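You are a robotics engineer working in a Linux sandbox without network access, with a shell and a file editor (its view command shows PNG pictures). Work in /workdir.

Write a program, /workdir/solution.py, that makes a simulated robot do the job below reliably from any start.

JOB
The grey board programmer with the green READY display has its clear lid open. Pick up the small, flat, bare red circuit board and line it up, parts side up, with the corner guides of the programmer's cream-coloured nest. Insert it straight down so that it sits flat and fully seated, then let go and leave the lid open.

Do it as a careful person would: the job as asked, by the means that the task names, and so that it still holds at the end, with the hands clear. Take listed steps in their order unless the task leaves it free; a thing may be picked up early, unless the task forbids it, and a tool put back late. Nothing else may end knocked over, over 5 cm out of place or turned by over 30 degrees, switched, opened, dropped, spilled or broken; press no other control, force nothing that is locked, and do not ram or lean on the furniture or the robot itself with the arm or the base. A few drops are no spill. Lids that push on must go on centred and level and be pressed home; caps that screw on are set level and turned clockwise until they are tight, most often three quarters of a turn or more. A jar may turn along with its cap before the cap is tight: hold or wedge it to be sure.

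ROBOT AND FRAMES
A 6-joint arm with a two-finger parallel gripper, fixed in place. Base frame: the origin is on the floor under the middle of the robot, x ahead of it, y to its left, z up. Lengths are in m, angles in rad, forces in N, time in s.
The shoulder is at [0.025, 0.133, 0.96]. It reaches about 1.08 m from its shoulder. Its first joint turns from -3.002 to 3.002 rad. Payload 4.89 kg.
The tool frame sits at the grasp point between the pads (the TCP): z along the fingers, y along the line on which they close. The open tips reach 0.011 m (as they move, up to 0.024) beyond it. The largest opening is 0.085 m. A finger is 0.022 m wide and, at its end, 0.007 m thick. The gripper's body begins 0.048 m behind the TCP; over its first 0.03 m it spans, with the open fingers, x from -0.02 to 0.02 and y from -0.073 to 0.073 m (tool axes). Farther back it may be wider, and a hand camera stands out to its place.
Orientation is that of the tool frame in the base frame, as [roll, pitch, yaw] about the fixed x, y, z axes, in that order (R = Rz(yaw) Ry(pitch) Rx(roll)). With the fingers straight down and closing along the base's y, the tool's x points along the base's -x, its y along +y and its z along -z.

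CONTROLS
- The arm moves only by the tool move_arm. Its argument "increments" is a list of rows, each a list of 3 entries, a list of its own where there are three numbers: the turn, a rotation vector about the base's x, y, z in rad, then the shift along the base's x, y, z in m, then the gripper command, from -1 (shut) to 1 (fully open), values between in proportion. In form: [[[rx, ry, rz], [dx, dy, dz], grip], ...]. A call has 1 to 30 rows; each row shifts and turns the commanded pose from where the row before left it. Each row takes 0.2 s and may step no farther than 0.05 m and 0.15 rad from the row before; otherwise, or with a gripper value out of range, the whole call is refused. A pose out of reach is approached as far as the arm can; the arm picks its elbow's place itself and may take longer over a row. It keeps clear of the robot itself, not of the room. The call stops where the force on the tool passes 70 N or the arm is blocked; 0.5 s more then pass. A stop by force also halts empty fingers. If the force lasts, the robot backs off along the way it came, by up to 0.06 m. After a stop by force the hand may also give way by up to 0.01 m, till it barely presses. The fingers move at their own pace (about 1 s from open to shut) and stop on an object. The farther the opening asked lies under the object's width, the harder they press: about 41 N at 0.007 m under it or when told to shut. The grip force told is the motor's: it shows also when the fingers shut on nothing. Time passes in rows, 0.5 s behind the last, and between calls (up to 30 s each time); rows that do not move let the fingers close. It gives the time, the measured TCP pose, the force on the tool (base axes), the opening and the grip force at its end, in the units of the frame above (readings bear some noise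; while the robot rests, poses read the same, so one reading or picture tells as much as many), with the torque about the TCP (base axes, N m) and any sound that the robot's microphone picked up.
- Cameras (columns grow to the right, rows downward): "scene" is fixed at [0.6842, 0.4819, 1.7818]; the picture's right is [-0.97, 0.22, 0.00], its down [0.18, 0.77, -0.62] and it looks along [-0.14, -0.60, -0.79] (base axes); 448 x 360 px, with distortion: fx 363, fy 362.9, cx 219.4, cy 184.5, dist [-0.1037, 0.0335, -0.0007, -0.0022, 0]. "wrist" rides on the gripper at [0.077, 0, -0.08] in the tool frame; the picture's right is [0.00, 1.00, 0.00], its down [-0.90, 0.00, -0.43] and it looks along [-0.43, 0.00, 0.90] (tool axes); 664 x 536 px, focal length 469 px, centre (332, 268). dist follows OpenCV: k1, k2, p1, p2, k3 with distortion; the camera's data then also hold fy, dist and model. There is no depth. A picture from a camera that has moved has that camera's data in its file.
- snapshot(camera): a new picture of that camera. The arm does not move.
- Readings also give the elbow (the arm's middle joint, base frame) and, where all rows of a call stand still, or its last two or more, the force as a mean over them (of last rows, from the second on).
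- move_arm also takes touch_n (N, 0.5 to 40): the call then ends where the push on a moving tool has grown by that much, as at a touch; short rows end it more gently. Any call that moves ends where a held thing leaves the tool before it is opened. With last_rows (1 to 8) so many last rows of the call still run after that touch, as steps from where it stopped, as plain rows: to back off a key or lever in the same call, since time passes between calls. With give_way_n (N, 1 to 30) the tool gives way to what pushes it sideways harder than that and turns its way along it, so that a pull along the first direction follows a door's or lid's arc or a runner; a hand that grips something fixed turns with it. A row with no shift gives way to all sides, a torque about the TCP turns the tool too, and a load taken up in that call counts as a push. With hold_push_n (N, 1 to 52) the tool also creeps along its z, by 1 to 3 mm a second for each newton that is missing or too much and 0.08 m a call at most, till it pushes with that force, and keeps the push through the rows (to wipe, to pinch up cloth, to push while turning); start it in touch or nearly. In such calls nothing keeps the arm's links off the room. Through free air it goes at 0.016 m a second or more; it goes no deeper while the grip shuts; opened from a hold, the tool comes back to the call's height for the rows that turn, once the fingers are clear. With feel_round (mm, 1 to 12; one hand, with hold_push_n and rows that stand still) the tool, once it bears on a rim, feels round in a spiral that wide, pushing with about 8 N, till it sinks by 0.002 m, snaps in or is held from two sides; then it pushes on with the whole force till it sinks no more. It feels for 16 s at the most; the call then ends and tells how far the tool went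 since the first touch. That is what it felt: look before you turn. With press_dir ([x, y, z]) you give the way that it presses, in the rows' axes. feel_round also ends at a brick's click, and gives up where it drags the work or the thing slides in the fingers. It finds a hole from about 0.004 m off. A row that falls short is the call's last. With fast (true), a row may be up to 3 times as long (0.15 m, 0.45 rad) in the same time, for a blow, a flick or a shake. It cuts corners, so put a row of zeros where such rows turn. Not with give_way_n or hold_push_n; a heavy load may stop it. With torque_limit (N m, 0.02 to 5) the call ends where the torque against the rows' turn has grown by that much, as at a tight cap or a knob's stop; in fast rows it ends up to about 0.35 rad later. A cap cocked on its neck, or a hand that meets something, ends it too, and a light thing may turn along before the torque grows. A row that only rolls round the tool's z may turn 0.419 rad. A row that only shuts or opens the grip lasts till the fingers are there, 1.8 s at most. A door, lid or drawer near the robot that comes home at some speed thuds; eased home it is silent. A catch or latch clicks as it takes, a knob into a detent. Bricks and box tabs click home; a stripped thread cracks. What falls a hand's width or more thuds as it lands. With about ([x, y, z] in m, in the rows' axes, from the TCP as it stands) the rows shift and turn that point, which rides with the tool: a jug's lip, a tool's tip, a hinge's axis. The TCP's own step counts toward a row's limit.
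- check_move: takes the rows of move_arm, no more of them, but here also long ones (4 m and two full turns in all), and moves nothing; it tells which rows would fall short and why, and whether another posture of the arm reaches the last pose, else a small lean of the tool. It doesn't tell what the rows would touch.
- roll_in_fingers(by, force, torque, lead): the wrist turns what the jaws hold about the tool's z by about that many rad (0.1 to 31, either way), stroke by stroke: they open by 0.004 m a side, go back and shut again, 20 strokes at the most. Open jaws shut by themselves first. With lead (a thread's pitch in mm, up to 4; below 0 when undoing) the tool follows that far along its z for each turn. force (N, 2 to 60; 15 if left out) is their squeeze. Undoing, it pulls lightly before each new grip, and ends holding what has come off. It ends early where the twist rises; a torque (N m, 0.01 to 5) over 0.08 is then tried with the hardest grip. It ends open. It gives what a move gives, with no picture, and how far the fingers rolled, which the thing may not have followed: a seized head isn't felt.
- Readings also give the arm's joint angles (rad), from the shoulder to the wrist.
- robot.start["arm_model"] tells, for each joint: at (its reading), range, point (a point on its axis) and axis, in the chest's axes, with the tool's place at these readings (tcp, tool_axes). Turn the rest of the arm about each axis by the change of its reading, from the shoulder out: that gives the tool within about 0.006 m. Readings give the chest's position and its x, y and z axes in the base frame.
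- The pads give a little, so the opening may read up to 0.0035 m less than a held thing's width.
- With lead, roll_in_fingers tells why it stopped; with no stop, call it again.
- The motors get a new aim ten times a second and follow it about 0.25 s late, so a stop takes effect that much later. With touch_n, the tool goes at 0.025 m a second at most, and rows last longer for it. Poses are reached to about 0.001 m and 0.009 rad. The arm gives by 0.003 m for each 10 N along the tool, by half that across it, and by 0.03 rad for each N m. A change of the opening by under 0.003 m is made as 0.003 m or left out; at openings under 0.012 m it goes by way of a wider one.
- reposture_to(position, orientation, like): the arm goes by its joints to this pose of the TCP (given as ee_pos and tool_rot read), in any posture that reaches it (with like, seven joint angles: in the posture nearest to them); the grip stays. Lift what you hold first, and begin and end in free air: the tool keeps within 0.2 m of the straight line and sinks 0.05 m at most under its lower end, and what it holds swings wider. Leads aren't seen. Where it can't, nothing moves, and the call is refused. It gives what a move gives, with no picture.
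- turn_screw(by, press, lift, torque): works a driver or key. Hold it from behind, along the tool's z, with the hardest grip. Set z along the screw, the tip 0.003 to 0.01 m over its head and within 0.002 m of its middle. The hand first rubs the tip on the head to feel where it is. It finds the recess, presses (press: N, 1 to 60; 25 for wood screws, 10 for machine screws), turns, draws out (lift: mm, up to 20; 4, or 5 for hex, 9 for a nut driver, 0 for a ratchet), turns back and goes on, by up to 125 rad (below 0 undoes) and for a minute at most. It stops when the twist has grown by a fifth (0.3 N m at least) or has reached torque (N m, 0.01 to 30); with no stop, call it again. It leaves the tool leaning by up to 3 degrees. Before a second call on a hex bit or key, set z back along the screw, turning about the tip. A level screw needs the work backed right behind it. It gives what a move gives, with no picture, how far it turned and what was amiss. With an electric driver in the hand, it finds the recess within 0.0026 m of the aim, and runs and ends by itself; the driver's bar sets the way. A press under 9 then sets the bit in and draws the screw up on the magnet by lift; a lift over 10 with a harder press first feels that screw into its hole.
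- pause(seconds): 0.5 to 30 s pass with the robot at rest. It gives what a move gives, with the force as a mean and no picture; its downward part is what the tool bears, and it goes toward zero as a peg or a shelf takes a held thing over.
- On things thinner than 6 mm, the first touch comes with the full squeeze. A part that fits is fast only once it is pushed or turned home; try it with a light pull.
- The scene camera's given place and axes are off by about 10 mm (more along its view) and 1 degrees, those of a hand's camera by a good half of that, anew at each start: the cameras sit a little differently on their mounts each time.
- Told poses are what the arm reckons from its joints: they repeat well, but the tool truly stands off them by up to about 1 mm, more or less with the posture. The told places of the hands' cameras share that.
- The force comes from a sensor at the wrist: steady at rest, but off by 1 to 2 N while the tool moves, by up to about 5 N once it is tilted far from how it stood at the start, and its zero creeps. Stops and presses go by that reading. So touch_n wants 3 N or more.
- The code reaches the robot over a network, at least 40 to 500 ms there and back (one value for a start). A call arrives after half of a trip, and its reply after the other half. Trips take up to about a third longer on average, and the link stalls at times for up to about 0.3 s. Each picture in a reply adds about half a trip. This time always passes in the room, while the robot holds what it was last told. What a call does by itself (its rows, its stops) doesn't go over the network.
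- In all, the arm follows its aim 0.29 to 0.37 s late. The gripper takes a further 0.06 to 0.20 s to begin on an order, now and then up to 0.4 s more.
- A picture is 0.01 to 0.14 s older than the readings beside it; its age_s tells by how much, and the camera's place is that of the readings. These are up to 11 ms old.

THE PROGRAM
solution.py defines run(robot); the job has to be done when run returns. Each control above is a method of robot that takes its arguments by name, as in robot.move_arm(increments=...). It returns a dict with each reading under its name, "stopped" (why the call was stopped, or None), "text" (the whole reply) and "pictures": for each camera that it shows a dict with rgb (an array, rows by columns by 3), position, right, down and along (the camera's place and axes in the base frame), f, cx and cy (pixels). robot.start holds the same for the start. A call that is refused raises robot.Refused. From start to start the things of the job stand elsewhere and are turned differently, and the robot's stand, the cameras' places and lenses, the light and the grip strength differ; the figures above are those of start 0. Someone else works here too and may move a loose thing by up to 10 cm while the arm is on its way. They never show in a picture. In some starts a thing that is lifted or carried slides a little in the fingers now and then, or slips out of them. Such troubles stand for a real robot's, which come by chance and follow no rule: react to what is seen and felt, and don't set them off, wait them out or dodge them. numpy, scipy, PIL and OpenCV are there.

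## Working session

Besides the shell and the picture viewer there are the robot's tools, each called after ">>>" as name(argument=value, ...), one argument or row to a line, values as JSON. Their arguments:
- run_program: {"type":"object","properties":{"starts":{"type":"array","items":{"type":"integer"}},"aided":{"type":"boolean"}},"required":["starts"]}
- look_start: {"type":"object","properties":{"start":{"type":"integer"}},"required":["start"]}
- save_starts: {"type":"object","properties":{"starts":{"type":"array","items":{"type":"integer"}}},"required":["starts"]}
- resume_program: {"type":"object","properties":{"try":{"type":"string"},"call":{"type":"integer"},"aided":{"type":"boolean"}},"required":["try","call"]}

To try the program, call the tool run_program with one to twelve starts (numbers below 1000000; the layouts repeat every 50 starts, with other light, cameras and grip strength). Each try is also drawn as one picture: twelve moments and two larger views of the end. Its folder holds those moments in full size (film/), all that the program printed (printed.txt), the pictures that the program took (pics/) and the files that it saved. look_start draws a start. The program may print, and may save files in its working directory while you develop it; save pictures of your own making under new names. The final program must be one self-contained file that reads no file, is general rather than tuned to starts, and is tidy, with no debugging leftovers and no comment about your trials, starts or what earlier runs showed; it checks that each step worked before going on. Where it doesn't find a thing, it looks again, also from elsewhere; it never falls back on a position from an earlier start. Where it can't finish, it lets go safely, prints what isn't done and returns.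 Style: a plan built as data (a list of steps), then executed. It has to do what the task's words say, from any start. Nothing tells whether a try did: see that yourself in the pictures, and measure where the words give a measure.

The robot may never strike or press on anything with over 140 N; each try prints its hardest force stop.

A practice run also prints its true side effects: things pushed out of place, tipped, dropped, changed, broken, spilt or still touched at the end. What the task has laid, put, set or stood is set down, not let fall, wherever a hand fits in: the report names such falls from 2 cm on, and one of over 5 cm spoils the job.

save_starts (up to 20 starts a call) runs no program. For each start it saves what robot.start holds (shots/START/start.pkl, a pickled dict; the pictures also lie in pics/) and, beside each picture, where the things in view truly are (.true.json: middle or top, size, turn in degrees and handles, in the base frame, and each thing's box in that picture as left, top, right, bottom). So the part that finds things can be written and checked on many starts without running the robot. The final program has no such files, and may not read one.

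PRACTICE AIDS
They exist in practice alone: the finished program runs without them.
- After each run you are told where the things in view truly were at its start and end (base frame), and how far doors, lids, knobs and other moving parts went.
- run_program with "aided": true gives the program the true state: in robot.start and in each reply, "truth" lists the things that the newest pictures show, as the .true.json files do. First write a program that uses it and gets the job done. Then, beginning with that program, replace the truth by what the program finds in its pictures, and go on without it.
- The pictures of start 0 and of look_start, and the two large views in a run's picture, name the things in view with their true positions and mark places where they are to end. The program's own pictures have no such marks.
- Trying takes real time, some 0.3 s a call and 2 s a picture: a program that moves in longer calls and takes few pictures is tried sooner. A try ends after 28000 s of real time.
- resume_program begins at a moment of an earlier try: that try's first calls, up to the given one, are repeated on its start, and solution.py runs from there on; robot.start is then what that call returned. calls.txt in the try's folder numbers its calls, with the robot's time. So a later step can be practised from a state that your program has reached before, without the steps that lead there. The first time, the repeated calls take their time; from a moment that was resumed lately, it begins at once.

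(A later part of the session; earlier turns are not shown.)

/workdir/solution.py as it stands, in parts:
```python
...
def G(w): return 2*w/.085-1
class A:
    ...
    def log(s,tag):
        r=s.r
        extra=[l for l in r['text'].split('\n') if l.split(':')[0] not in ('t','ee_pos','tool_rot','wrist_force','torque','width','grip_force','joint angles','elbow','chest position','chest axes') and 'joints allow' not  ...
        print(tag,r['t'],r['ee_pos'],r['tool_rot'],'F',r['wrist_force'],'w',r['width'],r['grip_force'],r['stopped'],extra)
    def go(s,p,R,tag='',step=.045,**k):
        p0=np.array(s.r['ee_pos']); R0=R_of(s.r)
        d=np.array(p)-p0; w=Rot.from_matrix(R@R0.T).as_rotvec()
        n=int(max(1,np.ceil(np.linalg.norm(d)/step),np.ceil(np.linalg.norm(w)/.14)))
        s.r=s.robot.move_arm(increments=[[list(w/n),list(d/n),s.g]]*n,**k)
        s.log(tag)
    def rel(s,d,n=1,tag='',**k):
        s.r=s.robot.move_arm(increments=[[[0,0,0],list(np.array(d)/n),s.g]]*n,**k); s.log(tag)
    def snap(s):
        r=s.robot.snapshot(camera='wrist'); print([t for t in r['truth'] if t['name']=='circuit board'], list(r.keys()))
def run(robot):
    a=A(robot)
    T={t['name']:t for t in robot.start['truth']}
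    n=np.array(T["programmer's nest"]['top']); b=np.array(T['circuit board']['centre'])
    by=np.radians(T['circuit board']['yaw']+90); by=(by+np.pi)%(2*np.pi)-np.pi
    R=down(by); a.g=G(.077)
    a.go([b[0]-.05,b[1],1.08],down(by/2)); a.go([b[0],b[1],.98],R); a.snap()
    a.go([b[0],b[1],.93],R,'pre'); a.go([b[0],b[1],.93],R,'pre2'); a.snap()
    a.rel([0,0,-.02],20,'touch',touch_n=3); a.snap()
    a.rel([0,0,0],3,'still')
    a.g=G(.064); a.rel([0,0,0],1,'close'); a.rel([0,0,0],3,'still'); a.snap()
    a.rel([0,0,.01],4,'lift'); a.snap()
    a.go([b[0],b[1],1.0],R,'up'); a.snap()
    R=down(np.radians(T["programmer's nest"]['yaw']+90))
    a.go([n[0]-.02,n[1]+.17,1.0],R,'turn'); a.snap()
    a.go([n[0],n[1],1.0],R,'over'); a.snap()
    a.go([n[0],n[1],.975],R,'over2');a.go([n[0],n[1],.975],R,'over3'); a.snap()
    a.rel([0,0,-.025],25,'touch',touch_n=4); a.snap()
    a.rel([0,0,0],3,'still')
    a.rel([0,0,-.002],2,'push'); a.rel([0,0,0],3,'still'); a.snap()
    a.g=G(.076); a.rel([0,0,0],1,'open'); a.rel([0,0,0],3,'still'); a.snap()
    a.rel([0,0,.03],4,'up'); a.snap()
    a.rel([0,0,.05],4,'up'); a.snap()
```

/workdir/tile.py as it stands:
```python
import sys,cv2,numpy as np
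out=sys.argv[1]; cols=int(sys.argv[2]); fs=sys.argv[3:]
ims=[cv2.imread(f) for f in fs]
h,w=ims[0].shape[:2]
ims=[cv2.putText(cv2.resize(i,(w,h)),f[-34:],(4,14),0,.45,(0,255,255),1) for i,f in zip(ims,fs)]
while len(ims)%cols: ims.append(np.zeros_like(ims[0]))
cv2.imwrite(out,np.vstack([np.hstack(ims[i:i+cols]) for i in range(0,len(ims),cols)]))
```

View /tmp/a.png

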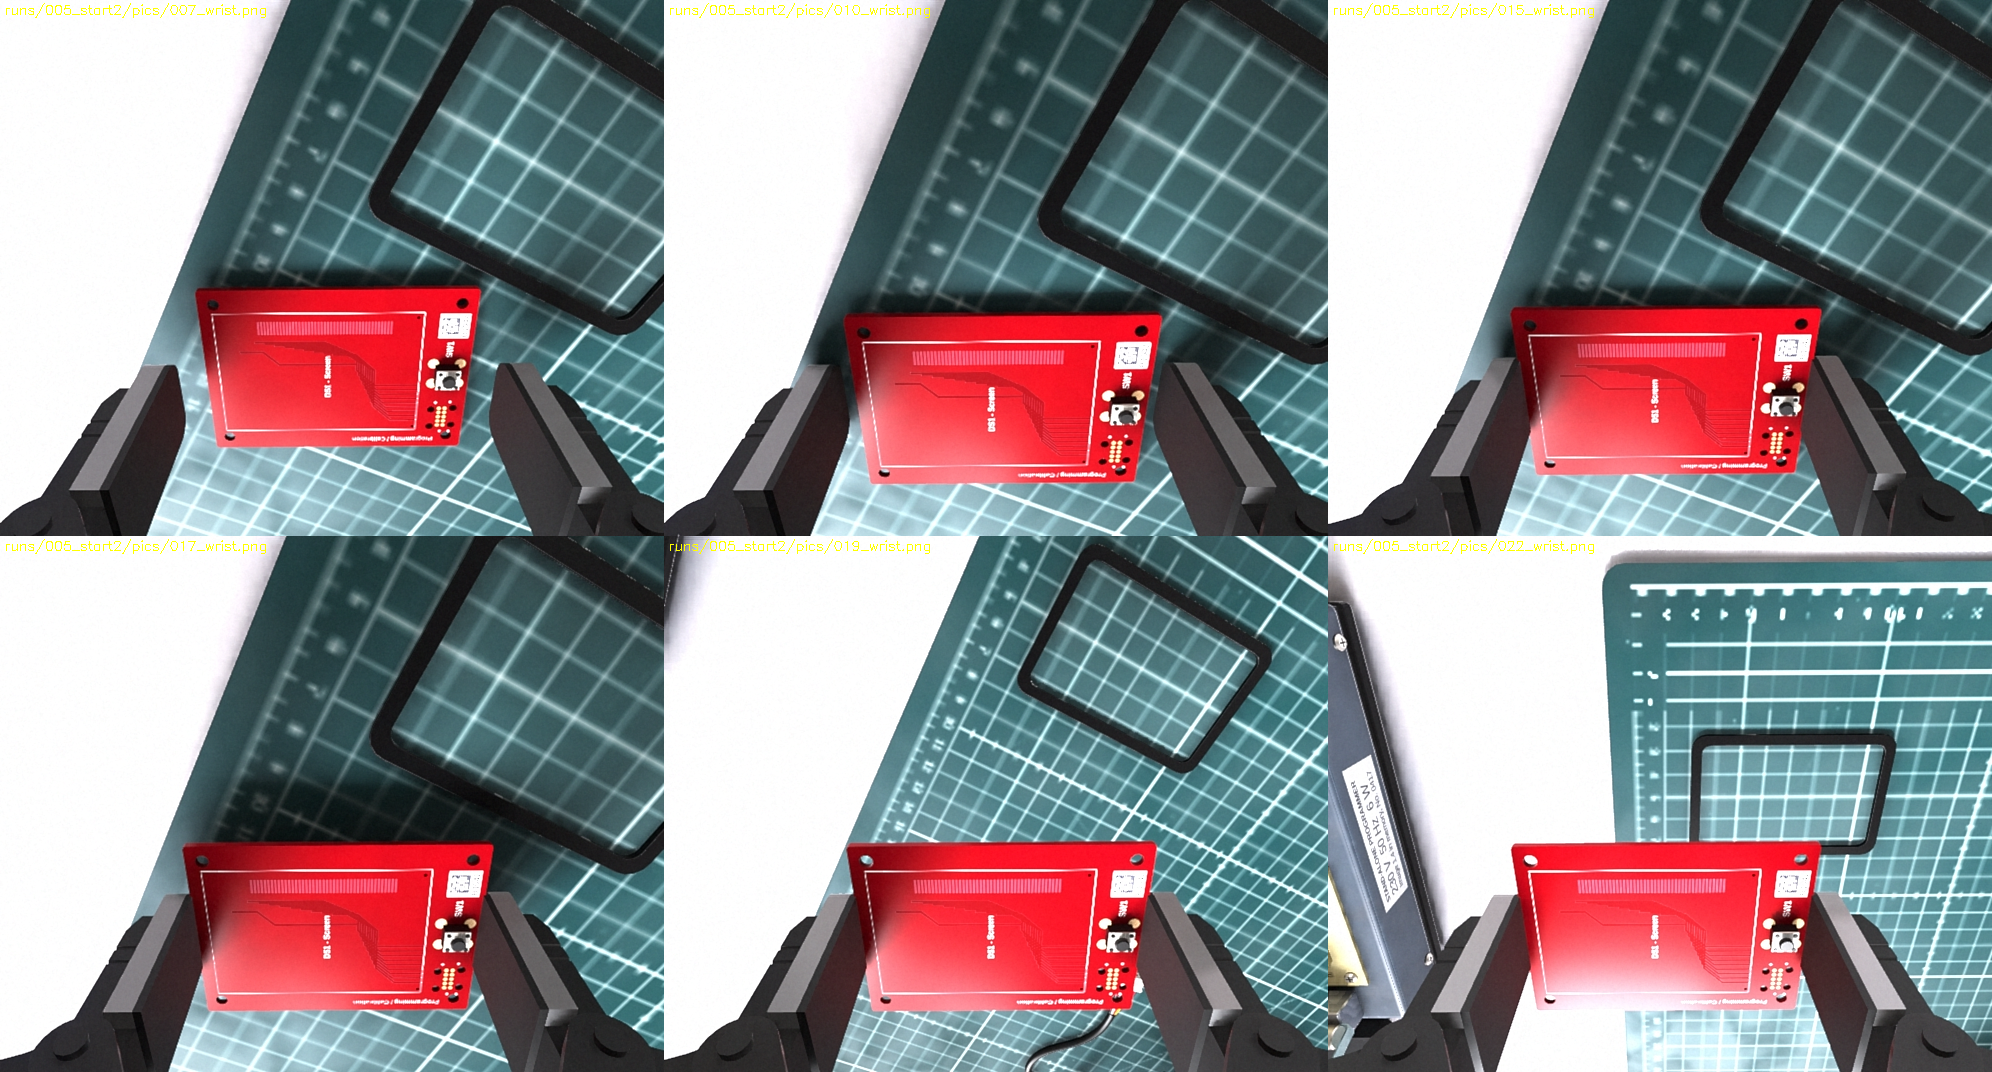

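```bash
cd /workdir; P=runs/005_start2/pics; python3 tile.py /tmp/a.png 3 $(ls $P/*wrist.png | sed -n '9,11p;13,15p')
sed -i 's/a.g=G(.064)/a.g=G(.05)/' solution.py
python3 - <<'E'
s=open('/workdir/solution.py').read()
s=s.replace("print([t for t in r['truth'] if t['name']=='circuit board'], list(r.keys()))","print([(t['centre'],t['yaw'],t['tilt']) for t in r['truth'] if t['name']=='circuit board'])")
s=s.replace("r['stopped'],extra","[e[:60] for e in extra]")
open('/workdir/solution.py','w').write(s)
E
```

```text
(no output)
```

View /tmp/a.png

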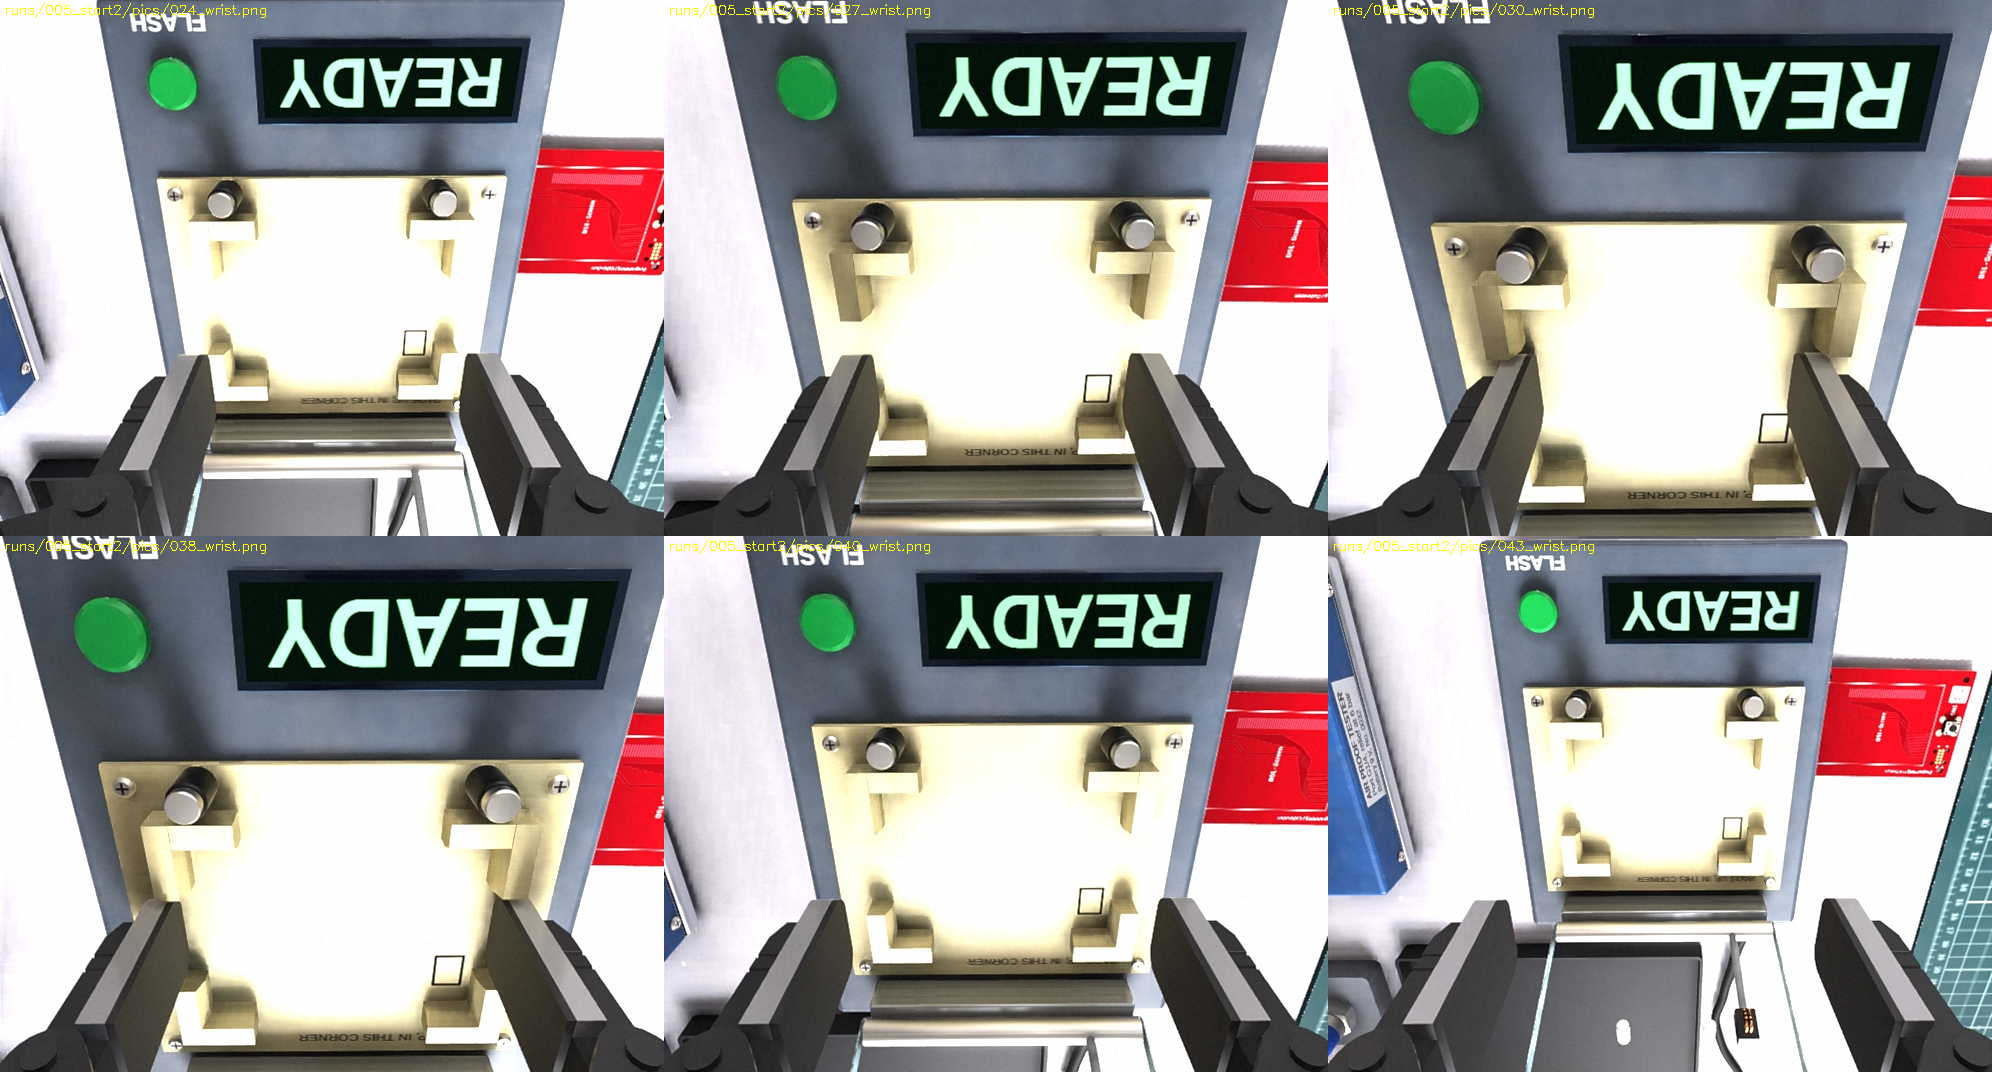

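>>> run_program(
  starts=[2,3,7],
  aided=true,
)

```text
start 2: the program ran to its end; ended at 43 s after 36 calls; force stops 0; side effects: none; picture: runs/006_start2/film.png
truly, at the start (base frame, m): circuit board middle [0.849, -0.104, 0.906], turned -63.0 degrees; programmer's nest top [0.797, -0.3, 0.942], turned -90.0 degrees; probe lead plug middle [0.82, 0.171, 0.905], turned 76.0 degrees
truly, at the end (base frame, m): circuit board middle [0.776, -0.16, 0.905], turned -78.0 degrees; programmer's nest top [0.797, -0.3, 0.942], turned -90.0 degrees; programmer lid middle [0.87, -0.3, 1.008], turned to 105.0 degrees (shut 0.0, open 105.0); board programmer middle [0.785, -0.3, 0.927], turned -90.0 degrees; flash button middle [0.727, -0.343, 0.943], slid to -0.0 (shut 0.0, open 0.002); hand pump plunger middle [0.816, -0.46, 1.022], slid to -0.0 (shut 0.0, open 0.035); air proof tester middle [0.78, -0.5, 0.942], turned -90.0 degrees; antistatic tray middle [0.98, -0.365, 0.906], turned -90.0 degrees; display lens middle [0.78, -0.08, 0.904], turned -90.0 degrees; steel pressure sensor middle [0.95, -0.495, 0.932], turned -90.0 degrees; sensor stand middle [0.95, -0.54, 0.907], turned -90.0 degrees; four-pin plug middle [0.917, 0.002, 0.905], turned 20.0 degrees; four-core sensor lead middle [0.968, 0.005, 0.908]; white pressure sensor middle [0.953, 0.051, 0.922], turned 0.0 degrees; machined brass turbine body middle [0.976, 0.082, 0.921], turned 0.0 degrees
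truly, parts that move: programmer lid turns from 0 (shut) to 105 (open) degrees: 105 at the start, 105 to 105 on the way, 105 at the end; flash button slides from 0 (shut) to 2 (open) mm: -0 at the start, -0 to -0 on the way, -0 at the end; ribbed union nut turns from 0 (shut) to 360 (open) degrees: -0 at the start, -0 to -0 on the way, -0 at the end; hand pump plunger slides from 0 (shut) to 35 (open) mm: -0 at the start, -0 to -0 on the way, -0 at the end; board test button slides from 0 (shut) to 0 (open) mm: -0 at the start, -0 to -0 on the way, -0 at the end
0.6, -0.4, 0.6] w 0.0772 0.5 ['stopped in row 15: the force on the tool changed by as much ']
[([0.849, -0.104, 0.906], -63.0, 0)]
still 13.3 [0.8491, -0.1033, 0.9164] [-3.14, 0.0, -2.669] F [-0.3, 0.1, 0.1] w 0.0772 0.0 ['mean force: [-0.26, -0.01, 0.16]']
close 14.8 [0.8493, -0.1029, 0.919] [-3.14, 0.001, -2.669] F [-1.0, 0.9, 5.2] w 0.0696 36.7 ['mean force: [-0.79, 0.72, 3.81]']
still 16.2 [0.8493, -0.1029, 0.919] [-3.14, 0.001, -2.669] F [-1.0, 0.8, 5.2] w 0.0696 37.0 ['mean force: [-1.02, 0.92, 5.08]']
[([0.849, -0.104, 0.907], -63.0, 0)]
lift 18.2 [0.8491, -0.1041, 0.9264] [-3.14, 0.0, -2.669] F [0.0, 0.1, -0.5] w 0.0696 36.9 []
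[([0.849, -0.105, 0.914], -63.0, 0)]
up 19.9 [0.8489, -0.104, 0.9996] [3.142, -0.002, -2.678] F [0.0, -0.1, -0.9] w 0.0696 36.7 []
[([0.849, -0.105, 0.987], -63.0, 0)]
turn 22.1 [0.7773, -0.1292, 1.0001] [3.14, 0.007, -3.134] F [-0.1, 0.2, -0.1] w 0.0504 0.2 ['stopped in row 4: the held thing left the tool; the commande']
[([0.776, -0.16, 0.905], -78.0, 4)]
over 24.1 [0.7963, -0.3004, 1.001] [3.138, 0.004, 3.142] F [-0.3, 0.2, -0.1] w 0.0504 0.0 []
[([0.776, -0.16, 0.905], -78.0, 4)]
over2 25.7 [0.7978, -0.2998, 0.9744] [-3.138, -0.004, -3.141] F [0.3, -0.3, -0.2] w 0.0504 0.0 []
over3 26.7 [0.7966, -0.3002, 0.9752] [-3.138, -0.004, -3.141] F [-0.1, -0.3, -0.3] w 0.0504 0.0 []
[([0.776, -0.16, 0.905], -78.0, 4)]
touch 31.1 [0.7968, -0.3006, 0.9624] [-3.14, -0.004, -3.141] F [-0.1, 0.2, 0.5] w 0.0504 0.0 ['stopped in row 16: the force on the tool changed by as much ']
[([0.776, -0.16, 0.905], -78.0, 4)]
still 33.0 [0.7968, -0.3006, 0.9624] [-3.138, -0.004, -3.141] F [-0.4, 0.1, 0.3] w 0.0504 0.0 ['mean force: [-0.27, 0.26, 0.3]']
push 34.2 [0.7968, -0.3006, 0.9623] [-3.14, -0.002, -3.141] F [-0.6, 0.2, 3.6] w 0.0504 0.1 []
still 35.6 [0.7968, -0.3006, 0.9623] [-3.14, -0.002, -3.141] F [-0.7, 0.3, 3.7] w 0.0504 0.4 ['mean force: [-0.57, 0.24, 3.7]']
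[([0.776, -0.16, 0.905], -78.0, 4)]
open 37.5 [0.7969, -0.3005, 0.9603] [-3.14, -0.002, -3.141] F [-0.3, 0.0, -0.2] w 0.0764 0.1 ['mean force: [-0.24, 0.19, 1.12]']
still 38.9 [0.7969, -0.3005, 0.9603] [-3.14, -0.002, -3.141] F [-0.2, 0.2, -0.1] w 0.0764 0.1 ['mean force: [-0.16, 0.13, -0.04]']
[([0.776, -0.16, 0.905], -78.0, 4)]
up 41.0 [0.7967, -0.3004, 0.9905] [-3.14, -0.002, -3.141] F [-0.1, 0.1, -0.6] w 0.0764 0.1 []
[([0.776, -0.16, 0.905], -78.0, 4)]
up 43.0 [0.7967, -0.3, 1.04] [-3.14, -0.002, -3.141] F [-0.2, -0.1, -0.8] w 0.0764 0.0 []
[([0.776, -0.16, 0.905], -78.0, 4)]

start 3: the program ran to its end; ended at 37 s after 36 calls; force stops 0; side effects: none; picture: runs/006_start3/film.png
truly, at the start (base frame, m): circuit board middle [0.809, 0.068, 0.906], turned -107.0 degrees; programmer's nest top [0.797, -0.3, 0.942], turned -90.0 degrees
truly, at the end (base frame, m): circuit board middle [0.804, 0.031, 0.906], turned -104.0 degrees; programmer's nest top [0.797, -0.3, 0.942], turned -90.0 degrees; programmer lid middle [0.87, -0.3, 1.008], turned to 105.0 degrees (shut 0.0, open 105.0); board programmer middle [0.785, -0.3, 0.927], turned -90.0 degrees; flash button middle [0.727, -0.343, 0.943], slid to -0.0 (shut 0.0, open 0.002); hand pump plunger middle [0.816, -0.46, 1.022], slid to -0.0 (shut 0.0, open 0.035); air proof tester middle [0.78, -0.5, 0.942], turned -90.0 degrees; antistatic tray middle [0.98, -0.365, 0.906], turned -90.0 degrees; display lens middle [0.78, -0.08, 0.904], turned -90.0 degrees; steel pressure sensor middle [0.95, -0.495, 0.932], turned -90.0 degrees; sensor stand middle [0.95, -0.54, 0.907], turned -90.0 degrees; thread cap middle [1.085, -0.32, 0.905], turned -90.0 degrees; thread cap middle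 [1.097, -0.36, 0.905], turned -90.0 degrees; four-pin plug middle [0.917, 0.001, 0.905], turned 20.0 degrees; four-core sensor lead middle [0.968, 0.005, 0.908]; white pressure sensor middle [0.953, 0.051, 0.922], turned 0.0 degrees
truly, parts that move: ribbed union nut turns from 0 (shut) to 360 (open) degrees: -0 at the start, -0 to -0 on the way, -0 at the end; grey union nut turns from 0 (shut) to 360 (open) degrees: 0 at the start, 0 to 0 on the way, 0 at the end; board test button slides from 0 (shut) to 0 (open) mm: -0 at the start, -0 to -0 on the way, -0 at the end; programmer lid turns from 0 (shut) to 105 (open) degrees: 105 at the start, 105 to 105 on the way, 105 at the end; flash button slides from 0 (shut) to 2 (open) mm: -0 at the start, -0 to -0 on the way, -0 at the end; hand pump plunger slides from 0 (shut) to 35 (open) mm: -0 at the start, -0 to -0 on the way, -0 at the end
, 0.0, 2.841] F [0.4, -0.4, 0.7] w 0.0771 0.4 ['stopped in row 16: the force on the tool changed by as much ']
[([0.809, 0.068, 0.906], -107.0, 0)]
still 11.4 [0.8096, 0.0685, 0.9172] [-3.138, 0.0, 2.841] F [0.3, -0.7, 1.0] w 0.0771 0.5 ['mean force: [0.15, -0.54, 0.95]']
close 12.7 [0.8095, 0.0691, 0.9198] [3.142, 0.002, 2.842] F [0.7, 1.7, 6.1] w 0.0693 44.9 ['mean force: [0.41, 1.04, 4.65]']
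still 14.1 [0.8094, 0.0691, 0.9198] [3.142, 0.002, 2.842] F [0.7, 1.2, 5.7] w 0.0693 45.0 ['mean force: [0.83, 1.35, 5.88]']
[([0.809, 0.069, 0.906], -107.0, 0)]
lift 15.7 [0.8087, 0.0681, 0.9267] [-3.138, 0.0, 2.841] F [-0.1, 0.0, -0.2] w 0.0693 45.2 []
[([0.808, 0.068, 0.913], -107.0, 0)]
up 17.0 [0.8087, 0.0684, 0.9999] [-3.138, 0.0, 2.841] F [0.0, 0.0, -0.3] w 0.0693 44.8 []
[([0.809, 0.068, 0.987], -107.0, 0)]
turn 18.6 [0.788, -0.0657, 1.0] [3.14, -0.002, 3.049] F [0.3, 0.8, 0.0] w 0.0504 0.0 ['heard: click', 'stopped in row 4: the held thing left the tool; the commande']
[([0.804, 0.031, 0.906], -104.0, 0)]
over 20.7 [0.7971, -0.3001, 1.0002] [3.14, 0.002, -3.14] F [0.2, 0.5, 0.2] w 0.0504 0.0 []
[([0.804, 0.031, 0.906], -104.0, 0)]
over2 21.7 [0.7973, -0.3002, 0.9748] [3.14, 0.0, -3.14] F [0.4, 0.0, 0.4] w 0.0504 0.1 []
over3 22.7 [0.7968, -0.2997, 0.9749] [-3.136, -0.004, 3.136] F [0.7, 0.3, 0.1] w 0.0504 0.1 []
[([0.804, 0.031, 0.906], -104.0, 0)]
touch 26.6 [0.7969, -0.2999, 0.9632] [-3.139, -0.002, 3.138] F [0.6, -0.4, 1.3] w 0.0504 0.1 ['stopped in row 16: the force on the tool changed by as much ']
[([0.804, 0.031, 0.906], -104.0, 0)]
still 28.1 [0.7969, -0.2999, 0.9632] [-3.138, -0.002, 3.138] F [0.0, -0.1, 0.4] w 0.0504 0.2 ['mean force: [0.4, -0.08, 0.81]']
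push 29.2 [0.7969, -0.3, 0.9631] [-3.139, -0.002, 3.138] F [-0.2, -0.3, 3.9] w 0.0504 0.8 []
still 30.6 [0.7969, -0.3, 0.9631] [-3.139, -0.002, 3.138] F [0.1, -0.1, 3.9] w 0.0504 0.6 ['mean force: [-0.07, -0.39, 4.0]']
[([0.804, 0.031, 0.906], -104.0, 0)]
open 32.0 [0.7969, -0.3001, 0.9611] [-3.139, -0.002, 3.138] F [0.5, 0.1, 0.0] w 0.0765 0.1 ['mean force: [0.27, -0.08, 1.06]']
still 33.4 [0.7969, -0.3001, 0.9611] [-3.139, -0.002, 3.138] F [0.4, 0.1, 0.1] w 0.0765 0.1 ['mean force: [0.39, 0.08, 0.08]']
[([0.804, 0.031, 0.906], -104.0, 0)]
up 35.0 [0.7968, -0.3, 0.991] [-3.139, -0.002, 3.138] F [-0.2, -0.2, -0.1] w 0.0765 0.1 []
[([0.804, 0.031, 0.906], -104.0, 0)]
up 36.7 [0.7966, -0.2999, 1.0405] [-3.139, -0.002, 3.138] F [-0.3, -0.1, -0.1] w 0.0765 0.1 []
[([0.804, 0.031, 0.906], -104.0, 0)]

start 7: the program ran to its end; ended at 45 s after 36 calls; force stops 0; side effects: none; picture: runs/006_start7/film.png
truly, at the start (base frame, m): circuit board middle [0.822, -0.064, 0.906], turned -34.0 degrees; programmer's nest top [0.747, -0.3, 0.942], turned -90.0 degrees
truly, at the end (base frame, m): circuit board middle [0.747, -0.3, 0.945], turned -90.0 degrees; programmer's nest top [0.747, -0.3, 0.942], turned -90.0 degrees; programmer lid middle [0.82, -0.3, 1.008], turned to 105.0 degrees (shut 0.0, open 105.0); board test button middle [0.747, -0.271, 0.95], slid to -0.0 (shut 0.0, open 0.0); board programmer middle [0.735, -0.3, 0.927], turned -90.0 degrees; flash button middle [0.677, -0.343, 0.943], slid to -0.0 (shut 0.0, open 0.002); hand pump plunger middle [0.766, -0.46, 1.022], slid to -0.0 (shut 0.0, open 0.035); air proof tester middle [0.73, -0.5, 0.942], turned -90.0 degrees; antistatic tray middle [0.93, -0.365, 0.906], turned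 -90.0 degrees; display lens middle [0.73, -0.08, 0.904], turned -90.0 degrees; steel pressure sensor middle [0.9, -0.495, 0.932], turned -90.0 degrees; sensor stand middle [0.9, -0.54, 0.907], turned -90.0 degrees; thread cap middle [1.035, -0.4, 0.905], turned -90.0 degrees; pen middle [1.035, -0.54, 0.905], turned -82.0 degrees; machined brass turbine body middle [0.926, 0.082, 0.921], turned 0.0 degrees
truly, parts that move: programmer lid turns from 0 (shut) to 105 (open) degrees: 105 at the start, 105 to 105 on the way, 105 at the end; ribbed union nut turns from 0 (shut) to 360 (open) degrees: -0 at the start, -0 to -0 on the way, -0 at the end; flash button slides from 0 (shut) to 2 (open) mm: -0 at the start, -0 to -0 on the way, -0 at the end; board test button slides from 0 (shut) to 0 (open) mm: -0 at the start, -0 to -0 on the way, -0 at the end; hand pump plunger slides from 0 (shut) to 35 (open) mm: -0 at the start, -0 to -0 on the way, -0 at the end
6], -34.0, 0)]
touch 11.7 [0.8225, -0.0643, 0.9161] [-3.138, 0.0, -2.168] F [0.6, 0.3, 1.1] w 0.0771 0.2 ['stopped in row 17: the force on the tool changed by as much ']
[([0.822, -0.064, 0.906], -34.0, 0)]
still 13.5 [0.8224, -0.0643, 0.9161] [-3.138, 0.0, -2.168] F [0.1, -0.1, 0.9] w 0.0771 0.0 ['mean force: [0.24, -0.1, 1.04]']
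close 15.1 [0.8217, -0.0639, 0.919] [3.14, 0.002, -2.167] F [-1.7, 1.2, 5.6] w 0.0696 30.4 ['mean force: [-1.65, 0.89, 4.55]']
still 16.5 [0.8218, -0.0639, 0.919] [3.14, 0.002, -2.167] F [-2.0, 1.1, 5.9] w 0.0696 29.2 ['mean force: [-2.02, 1.16, 5.94]']
[([0.822, -0.064, 0.906], -34.0, 0)]
lift 18.5 [0.8223, -0.0648, 0.926] [-3.138, 0.0, -2.168] F [-0.4, -0.4, -0.1] w 0.0696 30.0 []
[([0.823, -0.065, 0.914], -34.0, 0)]
up 20.1 [0.8215, -0.0638, 0.9999] [-3.14, 0.0, -2.159] F [0.2, 0.0, -0.1] w 0.0696 29.0 []
[([0.822, -0.064, 0.988], -33.0, 0)]
turn 22.9 [0.7269, -0.1298, 1.0001] [-3.138, -0.002, 3.138] F [0.3, 0.4, 0.2] w 0.0696 29.4 []
[([0.727, -0.13, 0.988], -90.0, 0)]
over 24.9 [0.7467, -0.3003, 0.9997] [3.135, 0.0, 3.138] F [-0.5, -0.3, 0.2] w 0.0696 29.5 []
[([0.747, -0.301, 0.987], -90.0, 0)]
over2 26.3 [0.7475, -0.2995, 0.9759] [-3.14, 0.005, -3.136] F [-0.1, 0.1, 0.6] w 0.0696 29.7 []
over3 27.3 [0.7469, -0.3, 0.9749] [-3.134, -0.002, 3.138] F [-0.2, 0.3, 0.4] w 0.0696 29.8 []
[([0.747, -0.301, 0.962], -90.0, 0)]
touch 32.4 [0.7468, -0.2995, 0.958] [-3.136, -0.002, 3.138] F [-0.2, 0.0, 1.1] w 0.0696 29.6 ['stopped in row 20: the force on the tool changed by as much ']
[([0.747, -0.3, 0.946], -90.0, 0)]
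still 34.2 [0.7468, -0.2995, 0.9581] [-3.136, -0.002, 3.138] F [-0.3, -0.5, 0.8] w 0.0696 29.7 ['mean force: [-0.23, -0.14, 0.93]']
push 35.4 [0.7469, -0.2996, 0.9579] [-3.138, -0.002, 3.136] F [-2.7, 2.2, 4.3] w 0.0696 29.9 []
still 36.8 [0.7469, -0.2996, 0.9579] [-3.138, -0.002, 3.136] F [-2.5, 1.7, 4.9] w 0.0696 30.2 ['mean force: [-2.64, 2.01, 4.68]']
[([0.747, -0.3, 0.946], -90.0, 0)]
open 38.8 [0.7469, -0.2996, 0.9579] [-3.14, -0.002, 3.136] F [0.0, -0.1, 0.8] w 0.0765 0.0 ['mean force: [-0.12, -0.11, 0.81]']
still 40.2 [0.7469, -0.2996, 0.958] [-3.14, -0.002, 3.136] F [0.2, 0.0, 0.8] w 0.0765 0.1 ['mean force: [-0.07, -0.1, 0.74]']
[([0.747, -0.3, 0.945], -90.0, 0)]
up 42.2 [0.747, -0.2995, 0.9862] [-3.14, -0.002, 3.136] F [0.1, -0.1, 0.3] w 0.0765 0.1 []
[([0.747, -0.3, 0.945], -90.0, 0)]
up 44.2 [0.7469, -0.2996, 1.036] [-3.138, -0.002, 3.136] F [-0.2, 0.2, 0.2] w 0.0765 0.1 []
[([0.747, -0.3, 0.945], -90.0, 0)]
```

```bash
cd /workdir; python3 - <<'E'
s=open('/workdir/solution.py').read()
i=s.index("    a.go([b[0],b[1],1.0],R,'up')")
s=s[:i]+'''    a.go([b[0],b[1],.935],R,'up',step=.005); a.snap()
    p=np.array([b[0],b[1],.935])
    for step in (.004,.01,.02,.045):
        for d in ([-.1,0,0],[0,.1,0],[0,-.1,0],[.1,0,0]):
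            p=p+d; a.go(p,R,'mv %g'%step,step=step)
            if a.r['width']<.066: a.snap(); return
        a.snap()
'''
s=s.replace("a.go([b[0],b[1],.98],R); a.snap()","a.go([b[0],b[1],.98],R)")
open('/workdir/solution.py','w').write(s)
E
```

```text
(no output)
```

>>> run_program(
  starts=[2,3],
  aided=true,
)

```text
start 2: the program ran to its end; ended at 51 s after 23 calls; force stops 0; side effects: none; picture: runs/007_start2/film.png
truly, at the start (base frame, m): circuit board middle [0.849, -0.104, 0.906], turned -63.0 degrees; programmer's nest top [0.797, -0.3, 0.942], turned -90.0 degrees; probe lead plug middle [0.82, 0.171, 0.905], turned 76.0 degrees
truly, at the end (base frame, m): circuit board middle [0.754, -0.011, 0.906], turned -63.0 degrees; programmer's nest top [0.797, -0.3, 0.942], turned -90.0 degrees; board test button middle [0.74, 0.014, 0.911], slid to -0.0 (shut 0.0, open 0.0); display lens middle [0.78, -0.08, 0.904], turned -90.0 degrees; four-pin plug middle [0.917, 0.002, 0.905], turned 20.0 degrees; white pressure sensor middle [0.953, 0.051, 0.922], turned 0.0 degrees; white probe lead middle [0.845, 0.185, 0.905]; four-core sensor lead middle [0.968, 0.005, 0.908]; machined brass turbine body middle [0.976, 0.082, 0.921], turned 0.0 degrees; black sensor lead middle [0.989, 0.15, 0.91]; ribbed union nut middle [1.02, 0.094, 0.922], turned to -0.0 degrees (shut 0.0, open 360.0); board programmer middle [0.785, -0.3, 0.927], turned -90.0 degrees; brass pressure sensor middle [0.97, 0.202, 0.915], turned -2.0 degrees; white temperature probe middle [1.003, 0.19, 0.914], turned -2.0 degrees; programmer lid middle [0.87, -0.3, 1.008], turned to 105.0 degrees (shut 0.0, open 105.0); grey sensor manifold middle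 [0.989, 0.227, 0.918], turned -2.0 degrees
truly, parts that move: programmer lid turns from 0 (shut) to 105 (open) degrees: 105 at the start, 105 to 105 on the way, 105 at the end; flash button slides from 0 (shut) to 2 (open) mm: -0 at the start, -0 to -0 on the way, -0 at the end; ribbed union nut turns from 0 (shut) to 360 (open) degrees: -0 at the start, -0 to -0 on the way, -0 at the end; hand pump plunger slides from 0 (shut) to 35 (open) mm: -0 at the start, -0 to -0 on the way, -0 at the end; board test button slides from 0 (shut) to 0 (open) mm: -0 at the start, -0 to -0 on the way, -0 at the end
 3.1 [0.7993, -0.1042, 1.0801] [3.138, 0.002, -2.906] F [0.0, 0.3, -0.2] w 0.0772 0.1 []
 4.8 [0.849, -0.1038, 0.9799] [-3.141, -0.006, -2.674] F [-0.2, 0.0, -0.2] w 0.0772 0.0 []
pre 6.0 [0.849, -0.1039, 0.9302] [3.141, 0.004, -2.665] F [-0.2, 0.2, 0.4] w 0.0772 0.0 []
pre2 7.1 [0.8489, -0.1039, 0.9302] [3.141, 0.005, -2.674] F [-0.3, 0.0, 0.2] w 0.0772 0.0 []
[([0.849, -0.104, 0.906], -63.0, 0)]
touch 11.7 [0.8489, -0.1047, 0.9165] [3.141, 0.003, -2.674] F [-0.1, 0.1, 0.5] w 0.0772 0.5 ['stopped in row 17: the force on the tool changed by as much ']
[([0.849, -0.104, 0.906], -63.0, 0)]
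still 13.5 [0.8489, -0.1047, 0.9165] [3.141, 0.003, -2.674] F [0.1, -0.1, 0.0] w 0.0772 0.4 ['mean force: [-0.08, -0.04, 0.24]']
close 14.9 [0.849, -0.1044, 0.9192] [-3.14, 0.005, -2.674] F [-0.7, 0.7, 4.9] w 0.0692 36.9 ['mean force: [-0.51, 0.49, 3.58]']
still 16.4 [0.849, -0.1044, 0.9192] [-3.14, 0.005, -2.674] F [-0.7, 0.7, 4.9] w 0.0692 36.2 ['mean force: [-0.68, 0.62, 4.92]']
[([0.849, -0.105, 0.906], -63.0, 0)]
lift 18.4 [0.8495, -0.1046, 0.9261] [3.141, 0.005, -2.674] F [-0.1, -0.2, -0.5] w 0.0692 36.6 []
[([0.849, -0.105, 0.913], -63.0, 0)]
up 20.0 [0.8484, -0.1034, 0.9351] [-3.14, -0.005, -2.674] F [0.2, 0.1, -0.8] w 0.0692 36.9 []
[([0.849, -0.104, 0.923], -63.0, 1)]
mv 0.004 26.2 [0.7487, -0.1037, 0.9354] [-3.14, -0.003, -2.665] F [0.1, 0.0, -0.4] w 0.0692 37.0 []
mv 0.004 32.0 [0.7482, -0.0036, 0.9345] [-3.14, 0.005, -2.665] F [-0.3, -0.2, -0.3] w 0.0692 36.7 []
mv 0.004 38.1 [0.7479, -0.1053, 0.9349] [3.133, 0.003, -2.674] F [0.1, 0.0, -0.7] w 0.0692 36.6 []
mv 0.004 44.1 [0.8498, -0.1028, 0.9351] [-3.14, -0.006, -2.674] F [-0.3, -0.1, -0.5] w 0.0692 36.7 []
[([0.85, -0.103, 0.922], -63.0, 1)]
mv 0.01 47.6 [0.7481, -0.1034, 0.9357] [-3.14, -0.005, -2.665] F [0.0, 0.3, -0.4] w 0.0692 36.7 []
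mv 0.01 50.7 [0.7493, -0.0047, 0.9342] [3.141, 0.003, -2.665] F [0.1, -0.4, -0.1] w 0.0504 0.0 ['stopped in row 10: the held thing left the tool; the command']
[([0.754, -0.011, 0.906], -63.0, 0)]

start 3: the program ran to its end; ended at 22 s after 17 calls; force stops 0; side effects: none; picture: runs/007_start3/film.png
truly, at the start (base frame, m): circuit board middle [0.809, 0.068, 0.906], turned -107.0 degrees; programmer's nest top [0.797, -0.3, 0.942], turned -90.0 degrees
truly, at the end (base frame, m): circuit board middle [0.722, 0.062, 0.906], turned -107.0 degrees; programmer's nest top [0.797, -0.3, 0.942], turned -90.0 degrees; board test button middle [0.73, 0.089, 0.911], slid to -0.0 (shut 0.0, open 0.0); display lens middle [0.78, -0.08, 0.904], turned -90.0 degrees; white probe lead middle [0.846, 0.185, 0.905]; four-pin plug middle [0.917, 0.001, 0.905], turned 20.0 degrees; white pressure sensor middle [0.953, 0.051, 0.922], turned 0.0 degrees; machined brass turbine body middle [0.976, 0.082, 0.921], turned 0.0 degrees; four-core sensor lead middle [0.968, 0.005, 0.908]; black sensor lead middle [0.989, 0.149, 0.91]; brass pressure sensor middle [0.97, 0.202, 0.915], turned -2.0 degrees; ribbed union nut middle [1.02, 0.094, 0.922], turned to -0.0 degrees (shut 0.0, open 360.0); white temperature probe middle [1.003, 0.19, 0.914], turned -2.0 degrees; grey sensor manifold middle [0.989, 0.227, 0.918], turned -2.0 degrees; flow meter middle [0.938, 0.316, 0.932], turned 61.0 degrees; grey union nut middle [1.032, 0.229, 0.918], turned to 0.0 degrees (shut 0.0, open 360.0)
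truly, parts that move: ribbed union nut turns from 0 (shut) to 360 (open) degrees: -0 at the start, -0 to -0 on the way, -0 at the end; grey union nut turns from 0 (shut) to 360 (open) degrees: 0 at the start, 0 to 0 on the way, 0 at the end; board test button slides from 0 (shut) to 0 (open) mm: -0 at the start, -0 to -0 on the way, -0 at the end
 2.3 [0.7583, 0.0688, 1.0798] [-3.141, -0.002, 2.992] F [-0.1, -0.5, -0.3] w 0.0771 0.0 []
 3.7 [0.8092, 0.0676, 0.9797] [-3.136, 0.003, 2.847] F [0.7, 0.0, -0.2] w 0.0771 0.1 []
pre 4.8 [0.8088, 0.0679, 0.9296] [3.135, 0.0, 2.847] F [0.2, -0.1, 0.0] w 0.0771 0.0 []
pre2 5.8 [0.8092, 0.0679, 0.9307] [-3.14, -0.003, 2.838] F [-0.3, 0.4, 0.2] w 0.0771 0.0 []
[([0.809, 0.068, 0.906], -107.0, 0)]
touch 9.9 [0.8094, 0.068, 0.9172] [-3.141, -0.003, 2.838] F [0.2, -0.2, 0.4] w 0.0771 0.6 ['stopped in row 17: the force on the tool changed by as much ']
[([0.809, 0.068, 0.906], -107.0, 0)]
still 11.3 [0.8094, 0.068, 0.9172] [-3.141, -0.003, 2.838] F [0.4, -0.1, 0.3] w 0.0771 0.2 ['mean force: [0.36, -0.05, 0.4]']
close 12.7 [0.8091, 0.068, 0.9198] [-3.142, 0.0, 2.838] F [-0.7, 0.1, 5.1] w 0.0696 44.9 ['mean force: [-0.48, 0.09, 4.18]']
still 14.0 [0.8091, 0.068, 0.9198] [-3.142, 0.0, 2.838] F [-0.5, 0.1, 5.0] w 0.0696 44.8 ['mean force: [-0.64, 0.08, 5.0]']
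[([0.809, 0.068, 0.907], -107.0, 0)]
lift 15.7 [0.8091, 0.0681, 0.927] [-3.142, -0.004, 2.838] F [0.4, 0.3, -0.5] w 0.0696 44.8 []
[([0.809, 0.068, 0.914], -107.0, 0)]
up 16.9 [0.8093, 0.068, 0.9348] [-3.138, 0.005, 2.847] F [0.3, 0.2, -0.3] w 0.0696 44.6 []
[([0.809, 0.068, 0.921], -107.0, 0)]
mv 0.004 22.3 [0.7171, 0.0679, 0.9348] [-3.142, 0.0, 2.847] F [0.0, 0.0, 0.0] w 0.0504 0.0 ['stopped in row 24: the held thing left the tool; the command']
[([0.722, 0.062, 0.906], -107.0, 0)]
```

```bash
cd /workdir; ls runs/007_start2/pics/*wrist.png runs/007_start3/pics/*wrist.png; python3 - <<'E'
import cv2,glob,numpy as np
rows=[]
for run in ['007_start2','007_start3']:
    fs=sorted(glob.glob(f'runs/{run}/pics/*wrist.png'))[3:7]
    L=[cv2.resize(cv2.imread(f)[295:485,150:250],None,fx=2.4,fy=2.4,interpolation=cv2.INTER_CUBIC) for f in fs]
    R=[cv2.resize(cv2.imread(f)[295:485,430:530],None,fx=2.4,fy=2.4,interpolation=cv2.INTER_CUBIC) for f in fs]
    rows.append(np.hstack(L+R))
cv2.imwrite('/tmp/a.png',np.vstack(rows))
E
```

```text
runs/007_start2/pics/000_wrist.png
runs/007_start2/pics/006_wrist.png
runs/007_start2/pics/009_wrist.png
runs/007_start2/pics/013_wrist.png
runs/007_start2/pics/016_wrist.png
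runs/007_start2/pics/018_wrist.png
runs/007_start2/pics/027_wrist.png
runs/007_start2/pics/031_wrist.png
runs/007_start3/pics/000_wrist.png
runs/007_start3/pics/006_wrist.png
runs/007_start3/pics/008_wrist.png
runs/007_start3/pics/013_wrist.png
runs/007_start3/pics/015_wrist.png
runs/007_start3/pics/018_wrist.png
runs/007_start3/pics/021_wrist.png
```

View /tmp/a.png

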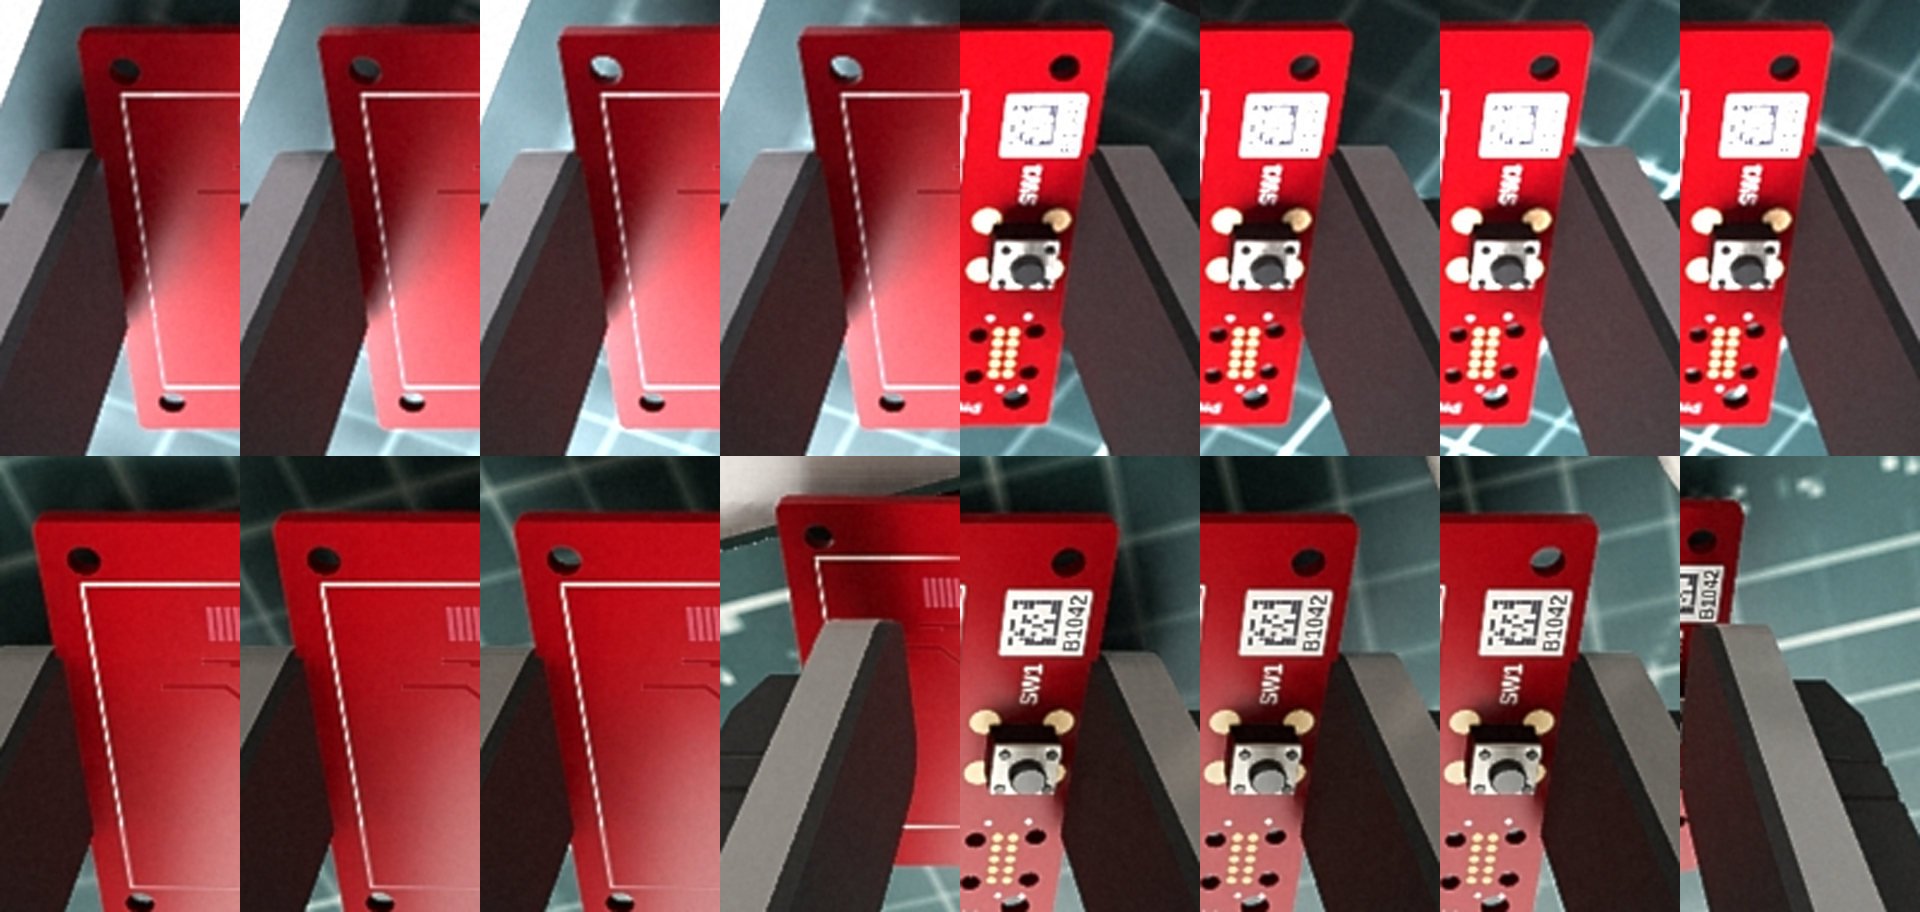

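```bash
cd /workdir; python3 - <<'E'
s=open('/workdir/solution.py').read()
s=s.replace("        print(tag,r['t']","        if tag in ('close','END'): print(tag,r['t']")
s=s.replace("print([(t['centre'],t['yaw'],t['tilt']) for t in r['truth'] if t['name']=='circuit board'])","pass")
i=s.index("    p=np.array([b[0],b[1],.935])")
s=s[:i]+'''    p=np.array([b[0],b[1],.95]); a.go(p,R); L=0
    for step in (.02,.02,.02,.045):
        for d in ([-.1,0,0],[0,.1,0],[0,-.1,0],[.1,0,0]):
            p=p+d; a.go(p,R,'mv %g'%step,step=step); L+=.1
            if a.r['width']<.066: print('lost after',L); a.log('END'); a.snap(); return
        a.snap()
    print('kept'); a.log('END')
    a.go([b[0],b[1],.919],R); a.g=G(.077); a.rel([0,0,0]); a.rel([0,0,.03])
'''
open('/workdir/solution.py','w').write(s)
E
```

```text
(no output)
```

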